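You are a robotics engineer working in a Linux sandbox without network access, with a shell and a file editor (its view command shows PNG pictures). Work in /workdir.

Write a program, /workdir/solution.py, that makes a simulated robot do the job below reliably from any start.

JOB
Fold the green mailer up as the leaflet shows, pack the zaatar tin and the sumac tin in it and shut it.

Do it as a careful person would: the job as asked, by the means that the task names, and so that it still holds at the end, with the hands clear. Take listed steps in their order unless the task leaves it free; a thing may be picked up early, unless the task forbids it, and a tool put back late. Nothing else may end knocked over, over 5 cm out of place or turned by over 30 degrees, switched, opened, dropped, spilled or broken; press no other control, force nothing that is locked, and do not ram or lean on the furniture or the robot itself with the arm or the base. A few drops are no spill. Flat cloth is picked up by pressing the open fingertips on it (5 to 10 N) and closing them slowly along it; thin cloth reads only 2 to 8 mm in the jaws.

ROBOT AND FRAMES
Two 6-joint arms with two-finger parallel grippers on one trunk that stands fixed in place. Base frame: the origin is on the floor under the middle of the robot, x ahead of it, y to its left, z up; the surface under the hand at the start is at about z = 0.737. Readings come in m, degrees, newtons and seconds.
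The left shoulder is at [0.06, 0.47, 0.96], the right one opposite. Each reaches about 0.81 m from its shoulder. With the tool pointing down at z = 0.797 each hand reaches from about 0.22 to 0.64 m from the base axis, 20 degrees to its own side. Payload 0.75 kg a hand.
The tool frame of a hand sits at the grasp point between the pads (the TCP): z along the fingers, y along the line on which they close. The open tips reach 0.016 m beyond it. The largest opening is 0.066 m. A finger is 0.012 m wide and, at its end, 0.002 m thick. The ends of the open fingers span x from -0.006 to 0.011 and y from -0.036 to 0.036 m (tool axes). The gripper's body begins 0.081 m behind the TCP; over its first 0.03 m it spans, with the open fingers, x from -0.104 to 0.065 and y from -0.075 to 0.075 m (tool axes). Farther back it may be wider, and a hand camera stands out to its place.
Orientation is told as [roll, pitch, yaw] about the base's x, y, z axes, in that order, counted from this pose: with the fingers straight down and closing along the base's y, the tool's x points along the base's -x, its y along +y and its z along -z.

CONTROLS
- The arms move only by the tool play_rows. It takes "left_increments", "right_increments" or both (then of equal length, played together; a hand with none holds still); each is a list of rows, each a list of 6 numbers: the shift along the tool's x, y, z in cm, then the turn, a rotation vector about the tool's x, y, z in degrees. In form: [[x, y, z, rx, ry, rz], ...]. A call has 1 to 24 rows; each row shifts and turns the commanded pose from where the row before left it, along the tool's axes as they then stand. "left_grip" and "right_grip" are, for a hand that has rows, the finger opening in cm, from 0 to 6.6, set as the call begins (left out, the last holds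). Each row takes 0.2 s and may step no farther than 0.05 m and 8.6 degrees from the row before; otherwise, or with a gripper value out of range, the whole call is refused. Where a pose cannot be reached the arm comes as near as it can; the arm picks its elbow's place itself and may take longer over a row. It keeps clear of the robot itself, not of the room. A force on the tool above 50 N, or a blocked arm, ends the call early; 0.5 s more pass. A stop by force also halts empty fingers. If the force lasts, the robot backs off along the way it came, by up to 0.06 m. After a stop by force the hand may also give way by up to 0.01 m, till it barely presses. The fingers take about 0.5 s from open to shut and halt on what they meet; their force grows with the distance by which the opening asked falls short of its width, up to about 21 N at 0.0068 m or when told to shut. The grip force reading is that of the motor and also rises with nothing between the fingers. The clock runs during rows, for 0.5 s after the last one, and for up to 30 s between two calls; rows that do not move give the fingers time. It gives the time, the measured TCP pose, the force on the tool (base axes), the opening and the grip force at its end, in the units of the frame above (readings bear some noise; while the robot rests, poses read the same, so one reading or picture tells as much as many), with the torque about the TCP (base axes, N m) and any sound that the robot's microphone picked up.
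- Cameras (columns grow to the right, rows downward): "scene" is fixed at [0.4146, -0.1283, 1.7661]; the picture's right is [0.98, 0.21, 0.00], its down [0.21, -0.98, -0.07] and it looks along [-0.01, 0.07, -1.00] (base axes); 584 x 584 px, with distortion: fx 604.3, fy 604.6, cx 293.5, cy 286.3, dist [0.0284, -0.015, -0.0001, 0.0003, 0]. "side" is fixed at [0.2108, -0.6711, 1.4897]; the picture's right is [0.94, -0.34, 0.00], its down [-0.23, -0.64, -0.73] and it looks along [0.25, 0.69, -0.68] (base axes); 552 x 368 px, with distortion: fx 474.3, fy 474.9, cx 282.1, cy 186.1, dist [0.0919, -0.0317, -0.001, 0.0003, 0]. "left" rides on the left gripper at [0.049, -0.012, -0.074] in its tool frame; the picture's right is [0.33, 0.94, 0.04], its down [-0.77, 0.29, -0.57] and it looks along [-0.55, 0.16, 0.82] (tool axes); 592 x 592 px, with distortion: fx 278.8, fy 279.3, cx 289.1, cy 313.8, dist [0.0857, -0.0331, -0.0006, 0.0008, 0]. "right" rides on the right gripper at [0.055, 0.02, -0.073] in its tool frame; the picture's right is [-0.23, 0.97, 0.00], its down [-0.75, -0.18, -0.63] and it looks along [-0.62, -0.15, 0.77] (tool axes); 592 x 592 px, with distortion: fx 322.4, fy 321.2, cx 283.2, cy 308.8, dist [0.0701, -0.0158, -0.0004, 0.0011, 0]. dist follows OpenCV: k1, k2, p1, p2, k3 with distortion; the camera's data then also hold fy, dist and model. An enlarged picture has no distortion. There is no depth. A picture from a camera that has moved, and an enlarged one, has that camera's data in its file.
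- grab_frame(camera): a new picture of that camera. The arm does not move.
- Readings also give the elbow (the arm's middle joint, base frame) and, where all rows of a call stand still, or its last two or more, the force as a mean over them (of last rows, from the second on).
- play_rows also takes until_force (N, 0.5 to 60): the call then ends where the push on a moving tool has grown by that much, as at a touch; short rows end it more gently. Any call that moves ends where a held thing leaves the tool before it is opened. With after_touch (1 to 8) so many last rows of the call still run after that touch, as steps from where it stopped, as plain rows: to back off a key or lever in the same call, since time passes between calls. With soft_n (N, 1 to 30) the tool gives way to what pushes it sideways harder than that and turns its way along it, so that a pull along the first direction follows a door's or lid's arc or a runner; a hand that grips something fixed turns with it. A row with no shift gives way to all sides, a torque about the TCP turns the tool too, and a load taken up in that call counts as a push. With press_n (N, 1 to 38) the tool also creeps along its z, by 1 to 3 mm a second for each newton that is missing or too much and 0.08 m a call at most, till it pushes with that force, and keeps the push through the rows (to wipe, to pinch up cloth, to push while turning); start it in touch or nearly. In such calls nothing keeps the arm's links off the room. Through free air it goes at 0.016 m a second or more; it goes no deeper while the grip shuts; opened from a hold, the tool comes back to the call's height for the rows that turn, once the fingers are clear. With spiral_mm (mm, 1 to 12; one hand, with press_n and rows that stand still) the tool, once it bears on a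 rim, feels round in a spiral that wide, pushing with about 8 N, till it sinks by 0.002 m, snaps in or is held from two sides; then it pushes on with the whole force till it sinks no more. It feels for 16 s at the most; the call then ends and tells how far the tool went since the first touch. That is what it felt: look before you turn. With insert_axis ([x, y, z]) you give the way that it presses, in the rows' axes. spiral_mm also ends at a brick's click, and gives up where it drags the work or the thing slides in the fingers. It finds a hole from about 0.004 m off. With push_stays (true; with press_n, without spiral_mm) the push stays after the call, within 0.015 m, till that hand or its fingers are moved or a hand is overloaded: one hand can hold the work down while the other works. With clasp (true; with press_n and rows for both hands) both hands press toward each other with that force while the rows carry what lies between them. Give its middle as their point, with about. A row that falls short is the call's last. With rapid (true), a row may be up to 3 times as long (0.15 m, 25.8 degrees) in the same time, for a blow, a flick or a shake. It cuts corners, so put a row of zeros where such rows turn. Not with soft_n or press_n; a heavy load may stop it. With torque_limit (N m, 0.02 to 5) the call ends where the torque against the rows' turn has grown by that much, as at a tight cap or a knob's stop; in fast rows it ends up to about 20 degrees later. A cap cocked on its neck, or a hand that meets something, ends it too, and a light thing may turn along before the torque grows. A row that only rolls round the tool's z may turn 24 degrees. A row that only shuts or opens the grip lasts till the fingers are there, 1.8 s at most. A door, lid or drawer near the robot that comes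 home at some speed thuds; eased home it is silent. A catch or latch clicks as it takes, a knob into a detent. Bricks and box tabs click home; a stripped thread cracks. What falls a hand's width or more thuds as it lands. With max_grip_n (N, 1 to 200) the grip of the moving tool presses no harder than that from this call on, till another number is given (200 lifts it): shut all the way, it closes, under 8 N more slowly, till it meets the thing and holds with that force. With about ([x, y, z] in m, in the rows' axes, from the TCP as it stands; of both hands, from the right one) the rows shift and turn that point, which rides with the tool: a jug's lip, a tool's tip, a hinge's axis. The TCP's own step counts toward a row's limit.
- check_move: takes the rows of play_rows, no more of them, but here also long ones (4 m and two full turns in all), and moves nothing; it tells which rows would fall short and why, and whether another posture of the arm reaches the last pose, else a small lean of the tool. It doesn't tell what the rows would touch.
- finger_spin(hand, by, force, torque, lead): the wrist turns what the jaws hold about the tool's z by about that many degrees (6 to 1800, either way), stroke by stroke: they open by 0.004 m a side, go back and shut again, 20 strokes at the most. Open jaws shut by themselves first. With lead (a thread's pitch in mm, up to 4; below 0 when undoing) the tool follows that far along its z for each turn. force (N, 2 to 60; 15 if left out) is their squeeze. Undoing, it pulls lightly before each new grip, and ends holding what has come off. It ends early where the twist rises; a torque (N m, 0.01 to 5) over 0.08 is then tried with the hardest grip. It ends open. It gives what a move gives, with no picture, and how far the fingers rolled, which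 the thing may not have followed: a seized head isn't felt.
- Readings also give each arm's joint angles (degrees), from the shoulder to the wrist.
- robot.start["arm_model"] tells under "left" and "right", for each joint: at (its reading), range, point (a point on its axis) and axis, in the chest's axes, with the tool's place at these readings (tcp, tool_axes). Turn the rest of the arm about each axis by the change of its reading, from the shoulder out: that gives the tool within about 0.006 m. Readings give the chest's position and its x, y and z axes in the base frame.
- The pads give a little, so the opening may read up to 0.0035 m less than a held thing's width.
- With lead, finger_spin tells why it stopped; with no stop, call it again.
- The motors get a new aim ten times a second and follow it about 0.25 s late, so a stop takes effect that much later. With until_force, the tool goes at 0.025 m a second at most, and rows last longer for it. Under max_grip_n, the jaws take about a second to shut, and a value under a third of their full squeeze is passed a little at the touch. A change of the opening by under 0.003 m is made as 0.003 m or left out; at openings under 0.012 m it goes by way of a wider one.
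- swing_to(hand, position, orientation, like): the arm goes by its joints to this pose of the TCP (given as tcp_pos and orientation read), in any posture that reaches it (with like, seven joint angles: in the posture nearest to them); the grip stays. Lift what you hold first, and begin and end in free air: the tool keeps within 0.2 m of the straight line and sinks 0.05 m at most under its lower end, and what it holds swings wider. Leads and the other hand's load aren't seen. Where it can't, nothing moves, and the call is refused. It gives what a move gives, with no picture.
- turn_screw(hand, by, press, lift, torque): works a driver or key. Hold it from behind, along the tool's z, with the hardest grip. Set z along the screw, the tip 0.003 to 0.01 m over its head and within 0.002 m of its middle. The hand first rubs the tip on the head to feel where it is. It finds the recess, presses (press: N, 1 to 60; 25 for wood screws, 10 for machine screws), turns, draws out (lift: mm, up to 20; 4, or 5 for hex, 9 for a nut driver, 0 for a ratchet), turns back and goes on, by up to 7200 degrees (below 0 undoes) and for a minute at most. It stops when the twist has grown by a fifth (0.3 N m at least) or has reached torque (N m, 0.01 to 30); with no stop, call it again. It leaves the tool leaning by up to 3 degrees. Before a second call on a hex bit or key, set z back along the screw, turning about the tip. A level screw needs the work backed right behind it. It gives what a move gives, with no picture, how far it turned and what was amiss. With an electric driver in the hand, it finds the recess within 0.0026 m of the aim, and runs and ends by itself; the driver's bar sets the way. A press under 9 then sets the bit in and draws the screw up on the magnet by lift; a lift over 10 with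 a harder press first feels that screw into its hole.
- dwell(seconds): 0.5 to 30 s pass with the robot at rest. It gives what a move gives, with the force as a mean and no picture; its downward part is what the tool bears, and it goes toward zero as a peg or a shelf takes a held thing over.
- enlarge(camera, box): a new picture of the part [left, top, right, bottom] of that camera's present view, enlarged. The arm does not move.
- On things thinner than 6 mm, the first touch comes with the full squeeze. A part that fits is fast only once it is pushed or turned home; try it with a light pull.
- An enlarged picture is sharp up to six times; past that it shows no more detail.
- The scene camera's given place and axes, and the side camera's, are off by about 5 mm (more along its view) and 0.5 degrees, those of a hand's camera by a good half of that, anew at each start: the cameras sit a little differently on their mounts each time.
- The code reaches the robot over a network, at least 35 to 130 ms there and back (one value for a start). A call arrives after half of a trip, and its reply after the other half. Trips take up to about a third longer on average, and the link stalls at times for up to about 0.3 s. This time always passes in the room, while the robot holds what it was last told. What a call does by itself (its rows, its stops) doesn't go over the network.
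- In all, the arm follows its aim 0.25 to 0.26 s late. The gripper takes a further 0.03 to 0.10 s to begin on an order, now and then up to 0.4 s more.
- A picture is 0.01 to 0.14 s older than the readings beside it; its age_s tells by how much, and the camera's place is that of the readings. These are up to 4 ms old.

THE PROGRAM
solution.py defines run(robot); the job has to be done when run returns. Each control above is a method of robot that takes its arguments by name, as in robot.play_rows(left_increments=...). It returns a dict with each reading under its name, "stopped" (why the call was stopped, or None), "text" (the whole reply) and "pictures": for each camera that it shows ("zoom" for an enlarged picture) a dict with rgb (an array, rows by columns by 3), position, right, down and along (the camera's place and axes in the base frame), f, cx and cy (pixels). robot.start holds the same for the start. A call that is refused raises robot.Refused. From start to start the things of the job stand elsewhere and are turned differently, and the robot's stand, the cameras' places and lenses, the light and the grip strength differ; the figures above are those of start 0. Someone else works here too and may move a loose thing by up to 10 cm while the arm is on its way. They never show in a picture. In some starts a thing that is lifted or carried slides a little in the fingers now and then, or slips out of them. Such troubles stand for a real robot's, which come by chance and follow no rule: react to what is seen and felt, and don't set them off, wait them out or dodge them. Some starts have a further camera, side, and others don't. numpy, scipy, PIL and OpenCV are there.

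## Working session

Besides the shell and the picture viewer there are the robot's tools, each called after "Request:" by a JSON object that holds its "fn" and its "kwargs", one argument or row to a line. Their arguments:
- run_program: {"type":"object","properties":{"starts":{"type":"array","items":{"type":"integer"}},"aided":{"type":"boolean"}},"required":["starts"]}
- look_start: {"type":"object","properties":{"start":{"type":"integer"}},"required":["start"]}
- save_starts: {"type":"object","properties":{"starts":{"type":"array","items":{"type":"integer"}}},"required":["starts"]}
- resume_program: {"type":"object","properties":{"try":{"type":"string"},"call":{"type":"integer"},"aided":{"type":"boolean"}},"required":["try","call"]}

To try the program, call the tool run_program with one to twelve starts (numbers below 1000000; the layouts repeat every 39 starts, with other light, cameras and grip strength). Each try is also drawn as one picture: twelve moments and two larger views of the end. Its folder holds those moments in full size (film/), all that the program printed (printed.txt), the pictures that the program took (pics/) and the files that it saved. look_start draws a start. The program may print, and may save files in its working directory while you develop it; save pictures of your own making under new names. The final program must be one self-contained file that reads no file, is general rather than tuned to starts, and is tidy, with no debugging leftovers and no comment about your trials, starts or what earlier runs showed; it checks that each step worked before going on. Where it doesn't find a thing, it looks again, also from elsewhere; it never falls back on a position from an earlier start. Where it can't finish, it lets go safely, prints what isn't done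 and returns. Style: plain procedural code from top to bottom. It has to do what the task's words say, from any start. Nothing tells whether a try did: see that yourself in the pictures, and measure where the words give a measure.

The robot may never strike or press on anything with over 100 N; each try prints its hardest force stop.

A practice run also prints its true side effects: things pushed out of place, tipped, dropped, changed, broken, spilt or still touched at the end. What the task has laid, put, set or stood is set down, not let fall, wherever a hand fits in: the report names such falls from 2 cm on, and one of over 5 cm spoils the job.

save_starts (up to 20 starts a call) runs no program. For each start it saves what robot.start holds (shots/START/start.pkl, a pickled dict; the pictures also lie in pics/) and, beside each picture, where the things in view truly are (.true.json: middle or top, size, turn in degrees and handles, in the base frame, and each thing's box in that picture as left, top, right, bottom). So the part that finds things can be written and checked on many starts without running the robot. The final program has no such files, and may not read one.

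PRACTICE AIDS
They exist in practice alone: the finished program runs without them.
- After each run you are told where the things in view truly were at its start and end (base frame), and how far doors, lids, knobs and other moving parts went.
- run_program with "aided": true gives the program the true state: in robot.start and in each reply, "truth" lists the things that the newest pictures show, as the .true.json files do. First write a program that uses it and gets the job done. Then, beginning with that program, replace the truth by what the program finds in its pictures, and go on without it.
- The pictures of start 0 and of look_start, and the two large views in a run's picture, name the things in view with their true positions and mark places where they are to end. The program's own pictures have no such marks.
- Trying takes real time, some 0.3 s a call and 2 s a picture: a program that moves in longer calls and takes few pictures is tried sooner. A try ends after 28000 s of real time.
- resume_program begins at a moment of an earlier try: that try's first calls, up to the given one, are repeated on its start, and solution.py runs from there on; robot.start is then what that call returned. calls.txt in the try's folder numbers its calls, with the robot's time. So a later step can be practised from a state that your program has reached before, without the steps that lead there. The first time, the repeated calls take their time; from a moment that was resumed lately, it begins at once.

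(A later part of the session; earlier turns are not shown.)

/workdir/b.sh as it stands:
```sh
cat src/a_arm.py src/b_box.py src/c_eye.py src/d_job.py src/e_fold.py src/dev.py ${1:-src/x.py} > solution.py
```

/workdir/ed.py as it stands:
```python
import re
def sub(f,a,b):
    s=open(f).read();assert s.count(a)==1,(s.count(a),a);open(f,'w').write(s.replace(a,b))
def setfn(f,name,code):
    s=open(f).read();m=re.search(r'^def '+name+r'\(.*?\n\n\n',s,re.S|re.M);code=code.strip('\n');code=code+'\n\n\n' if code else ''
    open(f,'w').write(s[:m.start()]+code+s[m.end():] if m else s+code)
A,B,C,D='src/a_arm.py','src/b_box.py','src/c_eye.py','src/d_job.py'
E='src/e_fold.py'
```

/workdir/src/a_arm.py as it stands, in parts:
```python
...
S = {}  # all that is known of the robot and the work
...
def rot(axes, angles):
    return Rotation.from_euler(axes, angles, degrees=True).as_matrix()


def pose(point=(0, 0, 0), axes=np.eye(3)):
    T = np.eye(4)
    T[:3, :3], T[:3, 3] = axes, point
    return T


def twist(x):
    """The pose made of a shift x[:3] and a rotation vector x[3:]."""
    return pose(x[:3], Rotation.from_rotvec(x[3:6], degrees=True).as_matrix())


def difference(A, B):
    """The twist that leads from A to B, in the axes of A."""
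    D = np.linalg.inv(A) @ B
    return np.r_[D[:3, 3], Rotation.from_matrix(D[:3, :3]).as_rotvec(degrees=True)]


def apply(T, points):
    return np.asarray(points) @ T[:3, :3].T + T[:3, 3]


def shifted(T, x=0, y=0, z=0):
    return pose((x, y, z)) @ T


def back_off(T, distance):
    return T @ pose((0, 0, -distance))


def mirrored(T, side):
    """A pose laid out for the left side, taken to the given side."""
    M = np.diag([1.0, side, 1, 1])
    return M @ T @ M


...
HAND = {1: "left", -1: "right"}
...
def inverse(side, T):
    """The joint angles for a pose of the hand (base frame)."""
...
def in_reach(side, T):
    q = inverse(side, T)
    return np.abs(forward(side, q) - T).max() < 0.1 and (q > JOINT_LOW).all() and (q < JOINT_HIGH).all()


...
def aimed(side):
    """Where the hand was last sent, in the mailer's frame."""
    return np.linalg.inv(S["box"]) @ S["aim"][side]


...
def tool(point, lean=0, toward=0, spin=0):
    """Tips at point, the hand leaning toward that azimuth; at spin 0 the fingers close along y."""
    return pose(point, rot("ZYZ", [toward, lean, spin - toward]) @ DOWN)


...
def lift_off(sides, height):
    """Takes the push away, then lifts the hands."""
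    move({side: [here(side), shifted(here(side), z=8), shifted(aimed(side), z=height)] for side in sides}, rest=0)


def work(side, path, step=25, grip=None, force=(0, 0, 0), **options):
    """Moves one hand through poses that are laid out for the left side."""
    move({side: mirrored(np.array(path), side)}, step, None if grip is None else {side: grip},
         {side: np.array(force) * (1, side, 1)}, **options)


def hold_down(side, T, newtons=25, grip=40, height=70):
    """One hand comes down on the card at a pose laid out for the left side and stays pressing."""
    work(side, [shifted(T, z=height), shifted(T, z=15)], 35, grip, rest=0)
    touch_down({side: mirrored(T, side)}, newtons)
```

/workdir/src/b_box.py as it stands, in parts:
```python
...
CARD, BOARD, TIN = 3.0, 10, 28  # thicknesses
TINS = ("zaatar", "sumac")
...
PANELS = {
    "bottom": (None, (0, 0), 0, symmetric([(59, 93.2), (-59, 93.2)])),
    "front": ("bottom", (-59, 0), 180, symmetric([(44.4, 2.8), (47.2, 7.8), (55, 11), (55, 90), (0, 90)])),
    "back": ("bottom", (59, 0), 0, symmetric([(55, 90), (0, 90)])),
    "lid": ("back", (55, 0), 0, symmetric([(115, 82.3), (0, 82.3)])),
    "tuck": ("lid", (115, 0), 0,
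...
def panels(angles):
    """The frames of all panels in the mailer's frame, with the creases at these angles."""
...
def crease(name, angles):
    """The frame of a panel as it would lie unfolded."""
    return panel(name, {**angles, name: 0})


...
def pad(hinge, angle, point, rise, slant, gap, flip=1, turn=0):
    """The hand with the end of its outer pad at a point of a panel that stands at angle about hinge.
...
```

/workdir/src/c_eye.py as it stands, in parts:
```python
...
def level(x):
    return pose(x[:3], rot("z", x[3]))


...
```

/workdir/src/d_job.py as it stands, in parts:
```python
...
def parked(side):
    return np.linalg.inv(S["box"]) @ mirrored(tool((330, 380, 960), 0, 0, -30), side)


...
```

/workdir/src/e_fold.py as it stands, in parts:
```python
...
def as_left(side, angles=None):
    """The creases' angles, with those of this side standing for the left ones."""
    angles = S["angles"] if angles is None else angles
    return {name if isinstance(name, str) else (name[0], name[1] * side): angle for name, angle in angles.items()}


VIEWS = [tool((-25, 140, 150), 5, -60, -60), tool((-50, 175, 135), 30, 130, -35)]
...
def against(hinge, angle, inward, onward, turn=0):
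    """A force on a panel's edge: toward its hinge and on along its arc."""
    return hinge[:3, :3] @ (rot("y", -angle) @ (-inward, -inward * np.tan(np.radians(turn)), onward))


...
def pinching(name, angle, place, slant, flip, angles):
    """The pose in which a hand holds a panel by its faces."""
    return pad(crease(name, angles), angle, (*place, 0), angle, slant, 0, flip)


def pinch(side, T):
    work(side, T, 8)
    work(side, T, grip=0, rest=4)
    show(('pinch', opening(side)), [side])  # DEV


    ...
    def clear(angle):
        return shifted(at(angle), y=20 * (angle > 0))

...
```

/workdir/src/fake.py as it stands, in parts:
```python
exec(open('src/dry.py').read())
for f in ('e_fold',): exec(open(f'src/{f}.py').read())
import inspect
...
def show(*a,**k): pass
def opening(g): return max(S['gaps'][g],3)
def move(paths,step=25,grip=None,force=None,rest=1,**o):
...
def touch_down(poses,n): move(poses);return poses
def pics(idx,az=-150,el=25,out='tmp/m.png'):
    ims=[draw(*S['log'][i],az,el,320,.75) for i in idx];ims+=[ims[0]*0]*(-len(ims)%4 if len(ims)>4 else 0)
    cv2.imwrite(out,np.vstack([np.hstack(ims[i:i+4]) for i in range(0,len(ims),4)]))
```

View /workdir/tmp/m.png

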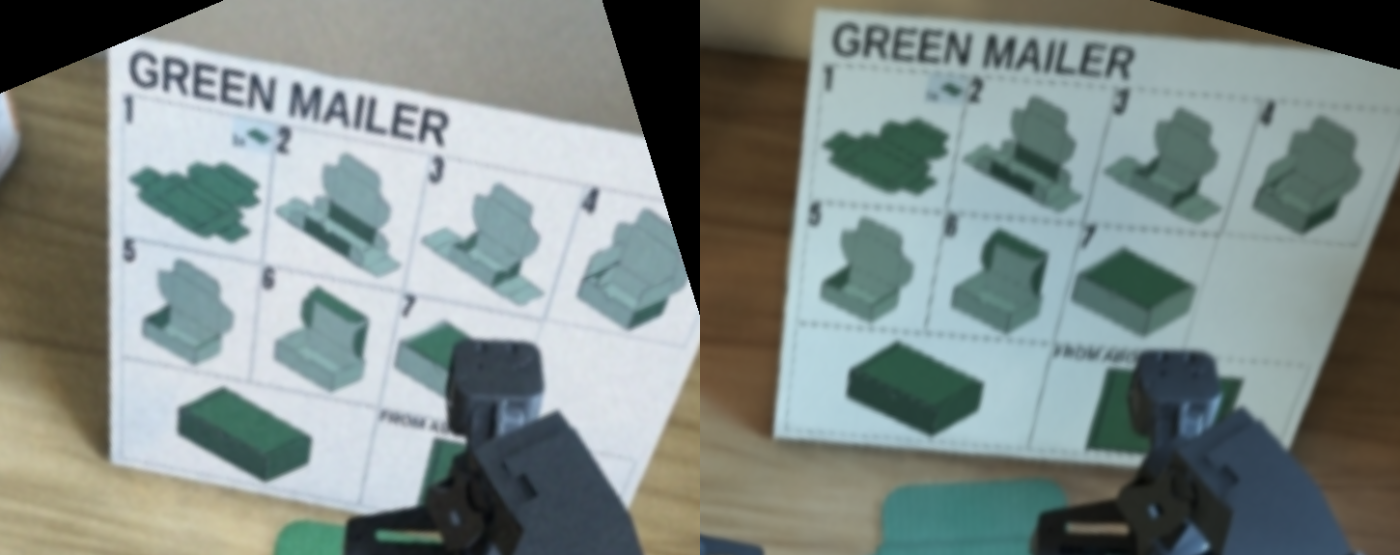

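```bash
cd /workdir && cat > src/f_shut.py <<'E'
# ---------------------------------------------------------------- packing and shutting

def carry(side, goal):
    """The hand that holds the mailer slides it to goal (base frame)."""
    way = difference(S["box"], goal)
    move({side: [twist(way * part) @ aimed(side) for part in np.linspace(0, 1, 5)]}, 12, force={side: (0, 0, -2)})
    S["box"] = goal


def pack_tin(name, across):
    """Takes a tin from where it stands and sets it down in the mailer, that far left of the middle."""
    depth = 17
    place = tool((8, across, CARD / 2 + TIN - depth), 15, 180, 180)
    top = apply(np.linalg.inv(S["box"]), find_tin(name))
    other = apply(np.linalg.inv(S["box"]), S["tins"][TINS[name == TINS[0]]])

    def grasp(turn):
        return level((*top, turn)) @ pose((2, 0, -depth), place[:3, :3])

    def ease(turn):
        T = grasp(turn)
        fingers = apply(T, [(x, y, -12) for x in (-10, 10) for y in (-40, 40)])
        room = min(np.linalg.norm((fingers - other)[:, :2], axis=1).min() - 29,
                   apply(S["box"] @ T, (-107, 0, -120))[0] - 200, 20)
        return room - abs(turn - 60) / 20 - 100 * (not all(in_reach(1, S["box"] @ shifted(T, z=z)) for z in (-10, 90)))

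    pick = grasp(max(range(0, 281, 10), key=ease))
    work(1, [shifted(pick, z=70), shifted(pick, z=28)], 35, 66, rest=0)
    work(1, pick, 5)
    show('at', [1])  # DEV
    work(1, pick, grip=0, rest=3)
    show(('grip', opening(1)), [1])  # DEV
    over = [shifted(pick, z=70), shifted(place, -25, 150 - across, 85), shifted(place, -20, 0, 80), shifted(place, -4, 0, 30)]
    work(1, over, 20)
    show(('over', opening(1)), [1])  # DEV
    work(1, shifted(place, z=8), 6, rest=0)
    down = touch_down({1: shifted(place, z=2)}, 8)[1]
    show(('down', opening(1)), [1])  # DEV
    work(1, down, grip=min(66, opening(1) + 9), rest=3)
    work(1, [back_off(down, 25), back_off(down, 110)], 12, rest=0)
    S["tins"][name] = apply(S["box"], (6, across, CARD / 2 + TIN))


def bend_tuck(side, goal, slant, flip):
    """Takes the tuck flap by its side and twists it round its crease."""
    angles = as_left(side)

    def at(angle, lid):
        return pinching("tuck", angle, (30, 60), -slant, flip, {**angles, "lid": lid})

    start, rest = at(angles["tuck"], angles["lid"]), 0.5 * goal
    work(side, [back_off(start, 80), back_off(start, 35)], 35, 24, rest=0)
    pinch(side, start)
    for part in np.array_split(np.linspace(angles["tuck"], goal, 15), 3):  # DEV
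        work(side, [at(a, 0) for a in part])
        zshow((part[-1], opening(side)), side)  # DEV
    work(side, [at(a, 0) for a in np.linspace(goal, rest, 6)])
    work(side, at(rest, 0), grip=24, rest=2)
    work(side, back_off(at(rest, 0), 70), 15, rest=0)


def sweep_wing(side, goal):
    """The shut fingers take a wing round to goal, close to the lid's crease so that the lid stays up."""
    name, angles = ("wing", 1), as_left(side)
    start, rest = angles[name] - 25, 0.55 * goal - 25

    def at(angle):
        toward = np.interp(angle, (0, 170), (65, 135))
        gives = np.interp(angle, (start + 25, start + 45, 150), (0, 8, -10))
        point = apply(crease(name, {**angles, "lid": angles["lid"] + gives}), rot("y", -angle) @ (29, -38, -4))
        return tool(point, 62, toward, toward + WS)

    work(side, [shifted(back_off(at(start), 90), z=50), back_off(at(start), 35)], 35, 0, rest=0)
    for part in np.array_split(np.linspace(start, goal, 18), 3):  # DEV
        work(side, [at(a) for a in part], 8, force=[against(crease(name, angles), a, 0, 5 * (a > start + 20)) for a in part])
        zshow(round(part[-1]), side)  # DEV
    work(side, [at(a) for a in np.linspace(goal, rest, 8)] + [back_off(at(rest), 80)], 15, rest=0)


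E
sed -i 's#src/e_fold.py#src/e_fold.py src/f_shut.py#' b.sh; echo "F='src/f_shut.py'" >> ed.py; sed -i "s/for f in ('e_fold',)/for f in ('e_fold','f_shut')/" src/fake.py
cat > tmp/t7.py <<'E'
exec(open('src/fake.py').read())
def zshow(*a):pass
S['box']=level((375,0,742,0))
S['angles']={**{n:90 for n in PANELS if n!='bottom'},'lid':0,'tuck':0,('wing',1):0,('wing',-1):0}
def home():
    for g in HAND: S['aim'][g]=S['box']@mirrored(VIEWS[0],g)
def qr(g,n0): q=np.array([inverse(g,S['box']@l[0][g]) for l in S['log'][n0:]]);print('   q',q.min(0).round(),q.max(0).round())
home();S['aim'][-1]=S['box']@parked(-1)
S['tins']={'zaatar':np.array([445,320,785.]),'sumac':np.array([356,345,785.])}
def find_tin(n): return S['tins'][n]
print('tins');pack_tin('zaatar',-37);pack_tin('sumac',35);qr(1,0)
S['skip']=['tuck']
for flip in(1,-1):
    home();print('tuck',flip);n=len(S['log'])
    try: bend_tuck(1,150,72,flip);qr(1,n)
    except Failed as e: print(e)
S['skip']=[('wing',1)];S['angles']['tuck']=75
for WS in (0,90,180,270):
    home();print('wing',WS);n=len(S['log']);sweep_wing(1,170);qr(1,n)
# holder search
best=[]
A=dict(S['angles']);A['wing',1]=95;A['lid']=8
for lean in(25,32,40,48):
  for tow in(110,125,140,155):
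    for sp in range(-180,180,30):
        T=tool((0,35,30),lean,tow,sp)
        if in_reach(1,S['box']@T):
            c=clear({1:T},{1:20},A,60);c.pop('L:table',0);k=min(c,key=lambda k:c[k][0]);best.append((c[k][0],lean,tow,sp,k,c[k][1]))
print(sorted(best)[::-1][:6])
E
python tmp/t7.py
```

```text
tins
4 pack_tin L:lid=(5,cam,0)
12 pack_tin L:lid=(5,cam,0)
   q [-65.  14.  50.  14.  37.  66.] [-29.  59. 128.  25.  75. 112.]
tuck 1
16 bend_tuck R:hand=(-10,d405,0) LREACH=(0,[-60,74,11,63,148,69],1) L:wingR=(-1,d405,1)
17 pinch LREACH=(0,[-59,75,11,63,146,69],0) L:lid=(-1,d405,0) L:wingR=(-1,d405,0) R:hand=(-10,d405,0)
18 pinch LREACH=(0,[-59,75,11,63,146,69],0) L:lid=(-1,d405,0) L:wingR=(-1,d405,0) R:hand=(-9,bf-,0)
19 bend_tuck LREACH=(0,[-63,77,11,72,140,33],4) L:lid=(-1,d405,0) L:wingR=(-1,d405,0) R:hand=(-10,wrist,2)
20 bend_tuck LREACH=(0,[-66,84,11,88,138,-11],4) L:lid=(-1,d405,0) L:wingR=(-1,d405,0) R:hand=(-10,f+,3)
21 bend_tuck LREACH=(0,[-62,89,11,102,143,-56],4) L:lid=(-1,d405,0) L:wingR=(-1,d405,0) R:hand=(-9,tf+,0) L:back=(-1,rail,3) L:outerR=(4,wrist,4) L:topR=(4,wrist,4) L:innerR=(6,wrist,4)
22 bend_tuck LREACH=(0,[-65,81,11,81,137,6],5) L:back=(2,rail,1) L:lid=(-1,f-,0) L:outerR=(4,wrist,0) L:topR=(4,wrist,0) L:innerR=(6,wrist,0) L:wingR=(-1,d405,0) R:hand=(-9,tf+,3)
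23 bend_tuck LREACH=(0,[-65,81,11,81,137,6],0) L:lid=(-1,d405,0) L:wingR=(-1,d405,0) R:hand=(-9,f+,0)
24 bend_tuck LREACH=(0,[-69,80,11,81,141,6],0) L:lid=(-1,d405,0) L:wingR=(-1,d405,0) R:hand=(-10,f+,0)
   q [-69.  74.  11.  63. 137. -56.] [-59.  89.  11. 102. 148.  69.]
tuck -1
25 bend_tuck R:hand=(-10,d405,0) LREACH=(0,[-60,74,11,63,148,-111],1) L:lid=(0,cam,1)
26 pinch LREACH=(0,[-59,75,11,63,146,-111],0) L:lid=(-1,cam,0) R:hand=(-9,d405,0)
27 pinch LREACH=(0,[-59,75,11,63,146,-111],0) L:lid=(-1,cam,0) R:hand=(-9,bf-,0)
28 bend_tuck LREACH=(0,[-63,77,11,72,140,-147],4) L:lid=(-1,cam,0) R:hand=(-10,bf-,3)
29 bend_tuck LREACH=(0,[-66,84,11,87,138,169],4) L:lid=(-1,cam,0) R:hand=(-10,f+,1) L:wingR=(-1,d405,3)
30 bend_tuck LREACH=(0,[-62,90,11,101,144,124],4) L:lid=(-1,cam,0) R:hand=(-9,f+,0) L:front=(-1,d405,2) L:back=(-1,rail,3) L:wingR=(-1,wrist,4) L:outerR=(0,wrist,4) L:topR=(0,wrist,4) L:innerR=(3,wrist,4) L:bearR=(5,wrist,4) L:table=(2,d405,4)
31 bend_tuck LREACH=(0,[-66,81,11,81,138,-174],5) L:front=(-1,d405,1) L:back=(-1,rail,1) L:lid=(-1,bf+,0) L:outerR=(0,wrist,0) L:topR=(0,wrist,0) L:innerR=(3,wrist,0) L:bearR=(5,wrist,0) L:wingR=(-1,wrist,0) L:table=(2,d405,0) R:hand=(-10,f+,4)
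32 bend_tuck LREACH=(0,[-66,81,11,81,138,-174],0) L:lid=(-1,cam,0) R:hand=(-9,f+,0)
33 bend_tuck LREACH=(0,[-69,80,11,81,141,-174],0) L:lid=(-1,cam,0) R:hand=(-10,f+,0) L:wingR=(7,cam,0)
   q [ -69.   74.   11.   63.  138. -174.] [-59.  90.  11. 101. 148. 169.]
wing 0
37 sweep_wing LREACH=(0,[-48,30,118,-177,30,-2],4) L:lid=(-1,tf-,5) L:tuck=(-1,cam,5)
38 sweep_wing L:lid=(-1,tf-,0) L:tuck=(-1,cam,0)
   q [ -50.   23.   76. -122.   30.  -57.] [-18.  48. 120. 171.  80.   5.]
wing 90
42 sweep_wing L:lid=(-1,tf-,5) LREACH=(0,[-48,30,118,-177,29,-92],4)
43 sweep_wing L:lid=(-1,tf-,0)
   q [ -50.   23.   77. -123.   29. -147.] [-19.  47. 121. 170.  79. -84.]
wing 180
47 sweep_wing LREACH=(0,[-50,30,116,171,29,-174],5) L:lid=(-1,tf+,5)
48 sweep_wing LREACH=(0,[-47,29,118,-173,29,176],1) L:lid=(-1,tf+,0)
   q [ -50.   23.   77. -122.   29. -174.] [-19.  47. 120. 171.  80. 149.]
wing 270
52 sweep_wing L:lid=(-1,tf+,5) LREACH=(0,[-47,30,118,-176,29,87],4)
53 sweep_wing L:lid=(-1,tf+,0)
   q [ -49.   23.   76. -121.   29.   33.] [-19.  48. 120. 172.  80.  95.]
[(4, 32, 155, 60, 'L:front', 'f+'), (3, 32, 155, 150, 'L:wingL', 'rail'), (2, 25, 155, 60, 'L:lid', 'rail'), (1, 32, 140, 30, 'L:wingL', 'd405'), (0, 40, 155, 90, 'L:front', 'bf+'), (0, 32, 155, 90, 'L:wingL', 'rail')]
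```

```bash
cd /workdir && cat > tmp/e.py <<'E'
from ed import *
sub(F,'(30, 60), -slant','(30, 60), slant')
sub(F,'(65, 135))','(65, 114))')
sub(F,'(29, -38, -4)','(29, -38, -7)')
sub(F,'toward + WS','toward + 90')
setfn(F,'shut_lid','''
def shut_lid(side):
    """With a fingertip on the lid and one on the tuck flap, the hand brings the lid down and the flap inside."""
    angles = as_left(side)

    def tips(lid, tuck):
        frames = panels({**angles, "lid": lid, "tuck": tuck})
        return apply(frames["tuck"], (35, 0, -CARD / 2)), apply(frames["lid"], (77, 0, -CARD / 2))

    def at(lid, tuck, gap):
        front, rear = tips(lid, tuck)
        pitch = max(0, np.degrees(np.arctan2(*(rear - front)[[2, 0]])))
        return pad(pose(front, rot("z", 180)), 0, (0, 0, 0), 90 - pitch, -6, gap, LF)

    def span(tuck):
        return np.linalg.norm(np.subtract(*tips(0, tuck)))

    start, bent = (angles["lid"], angles["tuck"]), max(92, angles["tuck"] + 15)
    first = at(*start, span(bent))
    work(side, [shifted(first, -20, 90, 50), shifted(first, z=25)], 35, span(bent), rest=0)
    work(side, [first, at(start[0] + 12, bent + 8, span(bent))], 5, force=(0, 0, -4))
    zshow('pressed', side)  # DEV
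    for part in np.array_split(np.linspace(start[0] + 12, 48, 8), 2):  # DEV
        work(side, [at(a, bent, span(bent)) for a in part], 6, force=(0, 0, -5))
        zshow(round(part[-1]), side)  # DEV
    for lid, tuck in ((54, 103), (60, 114), (66, 114), (70, 112)):
        work(side, at(lid, tuck, span(tuck)), 3, span(tuck) - 1, force=(0, 0, -5))
        zshow((lid, tuck, round(span(tuck)), opening(side)), side)  # DEV

    def on_lid(lid):
        return pad(pose(tips(lid, 90)[1]), 0, (0, 0, 0), np.interp(lid, (70, 78, 90), (108, 90, 80)), 6, span(112), -LF)

    for lid in (74, 78, 84, 90):
        work(side, on_lid(lid), 3, force=(0, 0, -7))
        zshow(lid, side)  # DEV
    work(side, on_lid(90), force=(0, 0, -18))
    zshow('home', side)  # DEV
    lift_off([side], 100)
''')
E
PYTHONPATH=. python tmp/e.py; python - <<'E'
s=open('tmp/t7.py').read()
s=s[:s.index("home();S['aim'][-1]")]+'''
HOLD=tool((-6,35,30),24,175,180)
S['skip']=['tuck']
for flip in(1,-1):
    home();print('tuck',flip);n=len(S['log']);hold_down(-1,HOLD,25,20);bend_tuck(1,150,72,flip);qr(1,n)
S['skip']=[('wing',1)];S['angles'].update({'tuck':75,('wing',-1):95})
home();print('wing');n=len(S['log']);hold_down(-1,HOLD,25,20);sweep_wing(1,170);qr(1,n);k=len(S['log'])
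S['skip']=['lid','tuck',('wing',1),('wing',-1)]
for LF in (1,-1):
    home();print('lid',LF);n=len(S['log']);shut_lid(1);qr(1,n)
pics([8,19,k-4,k-2,k+1,k+3,k+7,k+11],-130)
'''
open('tmp/t7.py','w').write(s)
E
python tmp/t7.py
```

```text
tuck 1
0 hold_down R:hand=(12,rail,0)
7 bend_tuck L:wingL=(-1,f-,4) L:lid=(4,tf-,4) L:table=(2,d405,4)
8 bend_tuck L:lid=(4,tf-,0) L:wingL=(-1,bf-,0) L:table=(2,d405,0)
   q [ -49.   22.   85. -143.   51. -171.] [-25.  51. 133.   1.  90. 125.]
tuck -1
11 hold_down R:hand=(12,rail,0)
18 bend_tuck L:wingL=(-1,f+,4) L:lid=(4,tf+,4)
19 bend_tuck L:lid=(4,tf+,0) L:wingL=(-1,f+,0)
   q [ -49.   23.   85. -142.   51.  -54.] [-25.  50. 133.   1.  90. 132.]
wing
22 hold_down R:hand=(12,rail,0) R:tuck=(-1,cam,1) R:wingR=(6,cam,1)
23 touch_down R:wingR=(6,cam,0)
27 sweep_wing L:lid=(-1,tf+,5)
28 sweep_wing L:lid=(-1,tf+,0)
   q [ -49.   24.   76. -135.   33. -147.] [-17.  47. 114.   1.  80.  10.]
lid 1
29 shut_lid R:hand=(-9,d405,1) LREACH=(0,[-50,59,11,-4,105,-142],1)
30 shut_lid LREACH=(0,[-50,61,11,-4,103,-142],0) R:hand=(-9,d405,0)
31 shut_lid R:hand=(-10,d405,0)
32 shut_lid R:hand=(-9,d405,0)
33 shut_lid R:hand=(10,d405,0)
34 shut_lid R:hand=(9,d405,0)
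35 shut_lid LREACH=(0,[-68,37,86,36,46,-179],0)
36 shut_lid LREACH=(0,[-69,37,87,42,45,175],0) L:front=(7,tf+,0)
37 shut_lid R:hand=(-8,d405,0)
38 shut_lid R:hand=(15,d405,0)
39 shut_lid R:hand=(9,d405,0)
40 shut_lid L:front=(7,tf+,0) R:hand=(9,d405,0)
42 lift_off L:front=(7,tf+,0) R:hand=(-9,d405,2)
   q [ -69.   36.   11.  -12.   45. -179.] [-50.  59.  87.  42. 105. 175.]
lid -1
43 shut_lid R:hand=(-5,d405,1) LREACH=(0,[-51,60,11,-4,105,38],1)
44 shut_lid LREACH=(0,[-51,62,11,-4,102,38],0) R:hand=(-9,d405,0)
45 shut_lid R:hand=(-9,d405,0)
46 shut_lid R:hand=(-9,wrist,1)
47 shut_lid R:hand=(-10,rail,0)
48 shut_lid R:hand=(-9,rail,0)
49 shut_lid R:hand=(-3,rail,0)
50 shut_lid L:front=(7,tf-,0) R:hand=(10,rail,0)
51 shut_lid L:front=(7,tf-,0) R:hand=(-9,rail,0)
52 shut_lid R:hand=(-9,rail,0)
53 shut_lid R:hand=(-4,rail,0)
54 shut_lid L:front=(7,tf-,0) R:hand=(-2,bf+,0)
56 lift_off L:front=(7,tf-,0) R:hand=(-10,d405,2)
   q [-70.  37.  11. -12.  45.  -5.] [-51.  60.  86.  41. 105.  38.]
```

View /workdir/tmp/m.png

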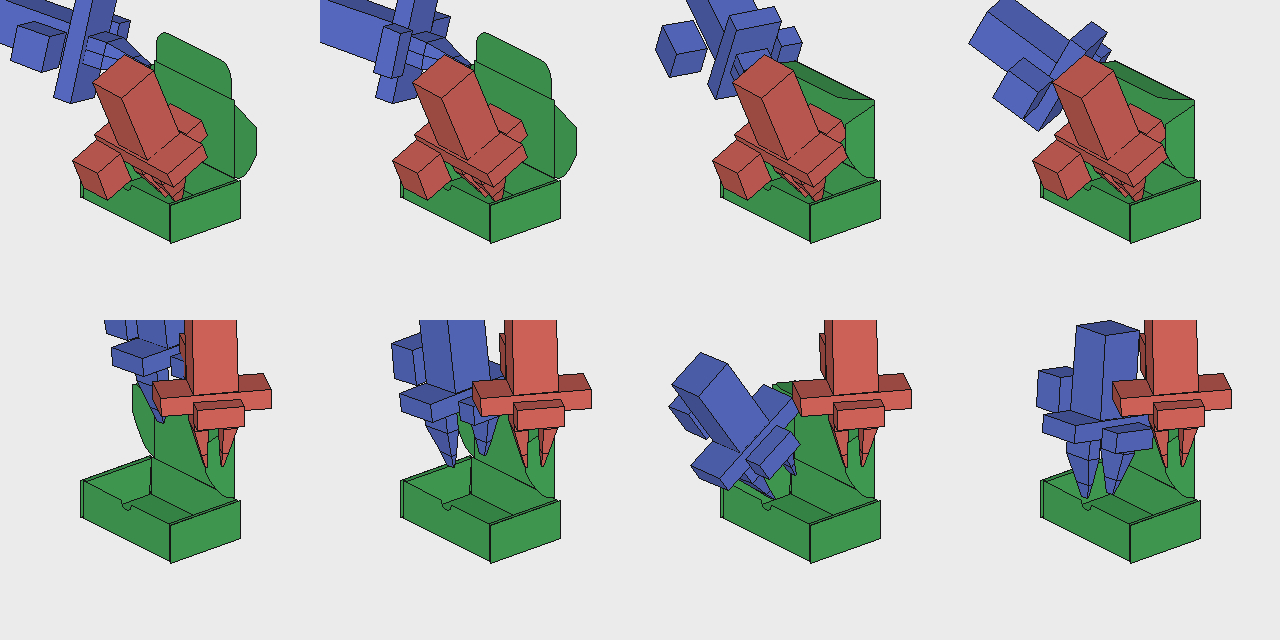

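```bash
cd /workdir && wc -l src/*.py && cat src/a_arm.py
```

```text
  312 src/a_arm.py
   61 src/b_box.py
  364 src/c_eye.py
  176 src/d_job.py
   76 src/dev.py
   57 src/dry.py
  239 src/e_fold.py
  118 src/f_shut.py
   27 src/fake.py
   19 src/x.py
 1449 total
"""Folds the green mailer, packs the two tins in it and shuts it.

Lengths are in mm, angles in degrees, forces in N. A hand is named by its side: +1 left, -1 right.
A hand's pose has the tool's axes and lies between the fingertips. Poses of the work are given in
the mailer's frame: origin in the middle of its bottom, x toward the lid, y to the left, z up.
"""
import re

import cv2
import numpy as np
from scipy.ndimage import map_coordinates
from scipy.optimize import least_squares
from scipy.spatial.transform import Rotation

S = {}  # all that is known of the robot and the work


class Failed(Exception):
    """A step could not be done."""


# ---------------------------------------------------------------- geometry

def cos(angle):
    return np.cos(np.radians(angle))


def sin(angle):
    return np.sin(np.radians(angle))


def rot(axes, angles):
    return Rotation.from_euler(axes, angles, degrees=True).as_matrix()


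def pose(point=(0, 0, 0), axes=np.eye(3)):
    T = np.eye(4)
    T[:3, :3], T[:3, 3] = axes, point
    return T


def twist(x):
    """The pose made of a shift x[:3] and a rotation vector x[3:]."""
    return pose(x[:3], Rotation.from_rotvec(x[3:6], degrees=True).as_matrix())


def difference(A, B):
    """The twist that leads from A to B, in the axes of A."""
    D = np.linalg.inv(A) @ B
    return np.r_[D[:3, 3], Rotation.from_matrix(D[:3, :3]).as_rotvec(degrees=True)]


def apply(T, points):
    return np.asarray(points) @ T[:3, :3].T + T[:3, 3]


def shifted(T, x=0, y=0, z=0):
    return pose((x, y, z)) @ T


def back_off(T, distance):
    return T @ pose((0, 0, -distance))


def mirrored(T, side):
    """A pose laid out for the left side, taken to the given side."""
    M = np.diag([1.0, side, 1, 1])
    return M @ T @ M


def heading(T):
    return np.degrees(np.arctan2(T[1, 0], T[0, 0]))


# ---------------------------------------------------------------- the arms

HAND = {1: "left", -1: "right"}
DOWN = np.diag([-1.0, 1, -1])
TIP = pose((2.5, 0, 16))
UPPER_ARM, FOREARM, WRIST = np.array([59.55, 0, 300]), 300, 199.7
JOINT_LOW = np.array([-174, -103, 3, -174, 8, -174])
JOINT_HIGH = np.array([174, 69.5, 177, 174, 125, 174])
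STIFFNESS = np.array([1.5, 5.9, 5.5, 0.3, 1.7, 0.25])  # N m per degree
FRICTION = np.array([0.14, 0.18, 0.42, 0.1, 0.2, 0.11])  # degrees by which a joint trails


def shoulder(side):
    return np.array([60.0, 470 * side, 960])


def forward(side, q):
    """The hand's pose (base frame) at the joint angles q."""
    waist = rot("z", q[0])
    forearm = waist @ rot("y", q[1] + q[2] - 90)
    R = forearm @ rot("XYX", q[3:]) @ rot("y", 90)
    elbow = shoulder(side) + waist @ rot("y", q[1]) @ UPPER_ARM
    return pose(elbow + forearm[:, 0] * FOREARM + R[:, 2] * WRIST, R) @ TIP


def inverse(side, T):
    """The joint angles for a pose of the hand (base frame)."""
    w = apply(T @ np.linalg.inv(TIP), (0, 0, -WRIST)) - shoulder(side)
    out, far, upper = np.hypot(w[0], w[1]), np.linalg.norm(w), np.linalg.norm(UPPER_ARM)
    rise = np.arctan2(w[2], out) + np.arccos(np.clip((upper**2 + far**2 - FOREARM**2) / (2 * upper * far), -1, 1))
    waist = np.degrees(np.arctan2(w[1], w[0]))
    lift = 90 - np.degrees(rise + np.arctan2(UPPER_ARM[0], UPPER_ARM[2]))
    dip = np.degrees(np.arctan2(upper * np.sin(rise) - w[2], out - upper * np.cos(rise)))
    wrist = Rotation.from_matrix(rot("ZY", [waist, dip]).T @ T[:3, :3] @ rot("y", -90))
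    return np.r_[waist, lift, dip + 90 - lift, wrist.as_euler("XYX", degrees=True)]


def in_reach(side, T):
    q = inverse(side, T)
    return np.abs(forward(side, q) - T).max() < 0.1 and (q > JOINT_LOW).all() and (q < JOINT_HIGH).all()


def reachable(side, T):
    """The pose itself (base frame), or else the least leaning of it that the arm reaches."""
    def leaning(x):
        return T @ twist(np.r_[0, 0, 0, x])

    def excess(x):
        q = inverse(side, leaning(x))
        stretch = np.linalg.norm(apply(leaning(x) @ np.linalg.inv(TIP), (0, 0, -WRIST)) - shoulder(side)) - 598
        return np.r_[x / 30, np.maximum(np.r_[q - JOINT_HIGH, JOINT_LOW - q, stretch] + 0.5, 0)]

    x = np.zeros(3) if in_reach(side, T) else least_squares(excess, np.zeros(3), diff_step=1e-3).x
    if np.linalg.norm(x) > 25 or not in_reach(side, leaning(x)):
        raise Failed(f"the {HAND[side]} arm does not reach")
    return leaning(x)


def between(side, A, B, part):
    """A pose on the straight way from A to B (base frame), on which the wrist never winds past its ends."""
    q = (1 - part) * inverse(side, A) + part * inverse(side, B)
    return pose((1 - part) * A[:3, 3] + part * B[:3, 3], forward(side, q)[:3, :3])


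def lead(side, q, moving, force):
    """By how much the soft joints must be led to stand at q and push with that force at the tips."""
    waist = rot("z", q[0])
    forearm = waist @ rot("YX", [q[1] + q[2] - 90, q[3]])
    along = (forearm @ rot("y", q[4]))[:, 0]
    elbow = shoulder(side) + waist @ rot("y", q[1]) @ UPPER_ARM
    wrist = elbow + forearm[:, 0] * FOREARM
    axes = np.array([waist[:, 2], waist[:, 1], waist[:, 1], forearm[:, 0], forearm[:, 1], along])
    pivots = np.array([shoulder(side), shoulder(side), elbow, wrist, wrist, wrist])

    def torques(point, push):
        return (np.cross(point - pivots, push) * axes).sum(1) / 1000

    weight = (torques(0.3 * shoulder(side) + 0.7 * elbow, (0, 0, 7.85)) * [0, 1, 0, 0, 0, 0]
              + torques((elbow + wrist) / 2, (0, 0, 7.35)) + torques(wrist + along * 100, (0, 0, 7.35)))
    sag = weight * [0, 0.15, 0.25, 0, 0, 0] + [0, 0, 0, 0, 0.2, 0]
    drag = moving * (FRICTION + abs(weight) * [0, 0.085, 0, 0, 0, 0])
    return sag + drag + torques(forward(side, q)[:3, 3], force) / STIFFNESS


def read_pose(side):
    reply, name = S["reply"], HAND[side]
    return pose(np.array(reply[name + "_tcp_pos"]) * 1000, rot("xyz", reply[name + "_orientation"]) @ DOWN) @ TIP


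def joints(side):
    """The true joint angles: the readings with their calibrated offsets."""
    return inverse(side, read_pose(side)) + S["offsets"][side]


def here(side):
    """Where the hand is, in the mailer's frame."""
    return np.linalg.inv(S["box"]) @ forward(side, joints(side))


def aimed(side):
    """Where the hand was last sent, in the mailer's frame."""
    return np.linalg.inv(S["box"]) @ S["aim"][side]


def opening(side):
    return S["reply"][HAND[side] + "_grip_width"] * 1000


def swing(side, T):
    """Takes the arm by its joints to a pose (base frame), which also makes its command known."""
    tcp = T @ np.linalg.inv(TIP)
    angles = Rotation.from_matrix(T[:3, :3] @ DOWN).as_euler("xyz", degrees=True)
    S["reply"] = S["robot"].swing_to(hand=HAND[side], position=(tcp[:3, 3] / 1000).tolist(), orientation=angles.tolist())
    S["command"][side] = S["aim"][side] = T
    S["force"][side] = np.zeros(3)


def play(commands, grip, **options):
    """Sends lists of commanded poses (base frame) as rows, after checking that none falls short."""
    while any(commands.values()):
        rows = {}
        for side, poses in commands.items():
            chain = np.array([S["command"][side]] + poses[:24]) @ np.linalg.inv(TIP)
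            rows[HAND[side] + "_increments"] = [(difference(A, B) * [0.1, 0.1, 0.1, 1, 1, 1]).tolist()
                                                for A, B in zip(chain, chain[1:])]
        verdict = S["robot"].check_move(**rows)["text"]
        if "short" in verdict:
            raise Failed(verdict)
        grips = {HAND[side] + "_grip": float(width) / 10 for side, width in grip.items()}
        S["reply"] = S["robot"].play_rows(**rows, **grips, **options)
        stopped = S["reply"]["stopped"]
        if not stopped:
            S["command"].update({side: poses[:24][-1] for side, poses in commands.items()})
            commands = {side: poses[24:] for side, poses in commands.items()}
            continue
        standing, S["command"] = S["command"], {side: read_pose(side) for side in HAND}
        show('STOP', HAND)  # DEV
        if "left the tool" not in stopped:
            for side in HAND:
                S["aim"][side], S["force"][side] = forward(side, joints(side)), np.zeros(3)
            raise Failed(stopped)
        # Card that springs away from between the fingers also ends a call: take it up where it ended.
        done = int(re.search(r"\d+", stopped).group()) - 1
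        count = max(map(len, commands.values()))
        commands = {side: commands.get(side, [standing[side]] * count)[done:] for side in HAND}


def move(paths, step=25, grip=None, force=None, rest=1, **options):
    """Moves the hands through poses {side: pose or list}, at most step mm a row.

    force {side: vector or list} is what the tips are to push with at those poses.
    """
    paths = {side: [reachable(side, S["box"] @ T) for T in np.reshape(path, (-1, 4, 4))] for side, path in paths.items()}
    count = max(map(len, paths.values()))
    pushes = {side: np.broadcast_to((force or {}).get(side, 0.0), (count, 3)) @ S["box"][:3, :3].T for side in paths}
    before = {side: joints(side) for side in paths}
    commands = {side: [] for side in paths}
    aim, push = dict(S["aim"]), dict(S["force"])
    for i in range(count):
        ways = {side: difference(aim[side], paths[side][i]) for side in paths}
        rows = max(max(np.linalg.norm(way[:3]) / step, np.linalg.norm(way[3:]) / min(6, step),
                       np.linalg.norm(pushes[side][i] - push[side]) / 8) for side, way in ways.items())
        rows = max(1, int(np.ceil(rows)))
        for side in paths:
            for part in np.arange(1, rows + 1) / rows:
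                q = inverse(side, reachable(side, between(side, aim[side], paths[side][i], part)))
                change, before[side] = q - before[side], q
                S["moving"][side] = np.where(abs(change) > 0.03, np.sign(change), S["moving"][side])
                ahead = lead(side, q, S["moving"][side], push[side] + (pushes[side][i] - push[side]) * part)
                commands[side].append(forward(side, q + ahead - S["offsets"][side]))
            aim[side], push[side] = paths[side][i], pushes[side][i]
    chain = {side: [S["command"][side]] for side in paths}
    for targets in zip(*commands.values()):
        ways = [difference(chain[side][-1], T) for side, T in zip(paths, targets)]
        rows = 1 + int(max(max(np.linalg.norm(way[:3]) / 48, np.linalg.norm(way[3:]) / 8.4) for way in ways))
        for side, way in zip(paths, ways):
            chain[side] += [chain[side][-1] @ twist(way * (j + 1) / rows) for j in range(rows)]
    play({side: poses[1:] + poses[-1:] * rest for side, poses in chain.items()}, grip or {}, **options)
    S["aim"], S["force"] = aim, push


def tool(point, lean=0, toward=0, spin=0):
    """Tips at point, the hand leaning toward that azimuth; at spin 0 the fingers close along y."""
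    return pose(point, rot("ZYZ", [toward, lean, spin - toward]) @ DOWN)


def touch_down(poses, newtons):
    """Sets the fingertips {side: pose} down on what lies there. Gives the poses in which they bear.

    The joints give by about a millimetre for each newton, so the push also finds a surface that lies lower.
    """
    move(poses, force={side: (0, 0, newtons / 2) for side in poses}, rest=0)
    move({side: [T] * 5 for side, T in poses.items()},
         force={side: [(0, 0, z * newtons) for z in (0.2, -0.1, -0.4, -0.7, -1)] for side in poses})
    found = {side: pose(here(side)[:3, 3], T[:3, :3]) for side, T in poses.items()}
    move(found, force={side: (0, 0, -newtons) for side in poses}, rest=0)
    return found


def begin(robot):
    S.update(robot=robot, reply=robot.start, box=pose(), table=742, model=card_model(), angles={}, locked=[], tins={}, cameras={})
    for key in ("offsets", "mount", "moving"):
        S[key] = {side: np.zeros(6) for side in HAND}
    S["force"] = {side: np.zeros(3) for side in HAND}
    S["command"] = {side: read_pose(side) for side in HAND}
    S["aim"] = dict(S["command"])


def slide(paths, newtons):
    """Draws what lies under the pressing fingertips along these paths, and makes up for what it trails."""
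    force = {}
    for side, path in paths.items():
        way = (path[-1] - path[0])[:3, 3]
        # An arm that stretches digs in if it meets more friction than it is led for, one that pulls if it meets less.
        stretches = way @ (path[0][:3, 3] - apply(np.linalg.inv(S["box"]), shoulder(side))) > 0
        force[side] = ((0.6 if stretches else 0.3) * way / (np.linalg.norm(way) + 2) - (0, 0, 1)) * newtons
    move(paths, 10, force=force)
    if len(paths) == 1:
        move({side: shifted(path[-1], *(path[-1] - here(side))[:2, 3])}, 5, force=force)


def lift_off(sides, height):
    """Takes the push away, then lifts the hands."""
    move({side: [here(side), shifted(here(side), z=8), shifted(aimed(side), z=height)] for side in sides}, rest=0)


def work(side, path, step=25, grip=None, force=(0, 0, 0), **options):
    """Moves one hand through poses that are laid out for the left side."""
    move({side: mirrored(np.array(path), side)}, step, None if grip is None else {side: grip},
         {side: np.array(force) * (1, side, 1)}, **options)


def hold_down(side, T, newtons=25, grip=40, height=70):
    """One hand comes down on the card at a pose laid out for the left side and stays pressing."""
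    work(side, [shifted(T, z=height), shifted(T, z=15)], 35, grip, rest=0)
    touch_down({side: mirrored(T, side)}, newtons)
```

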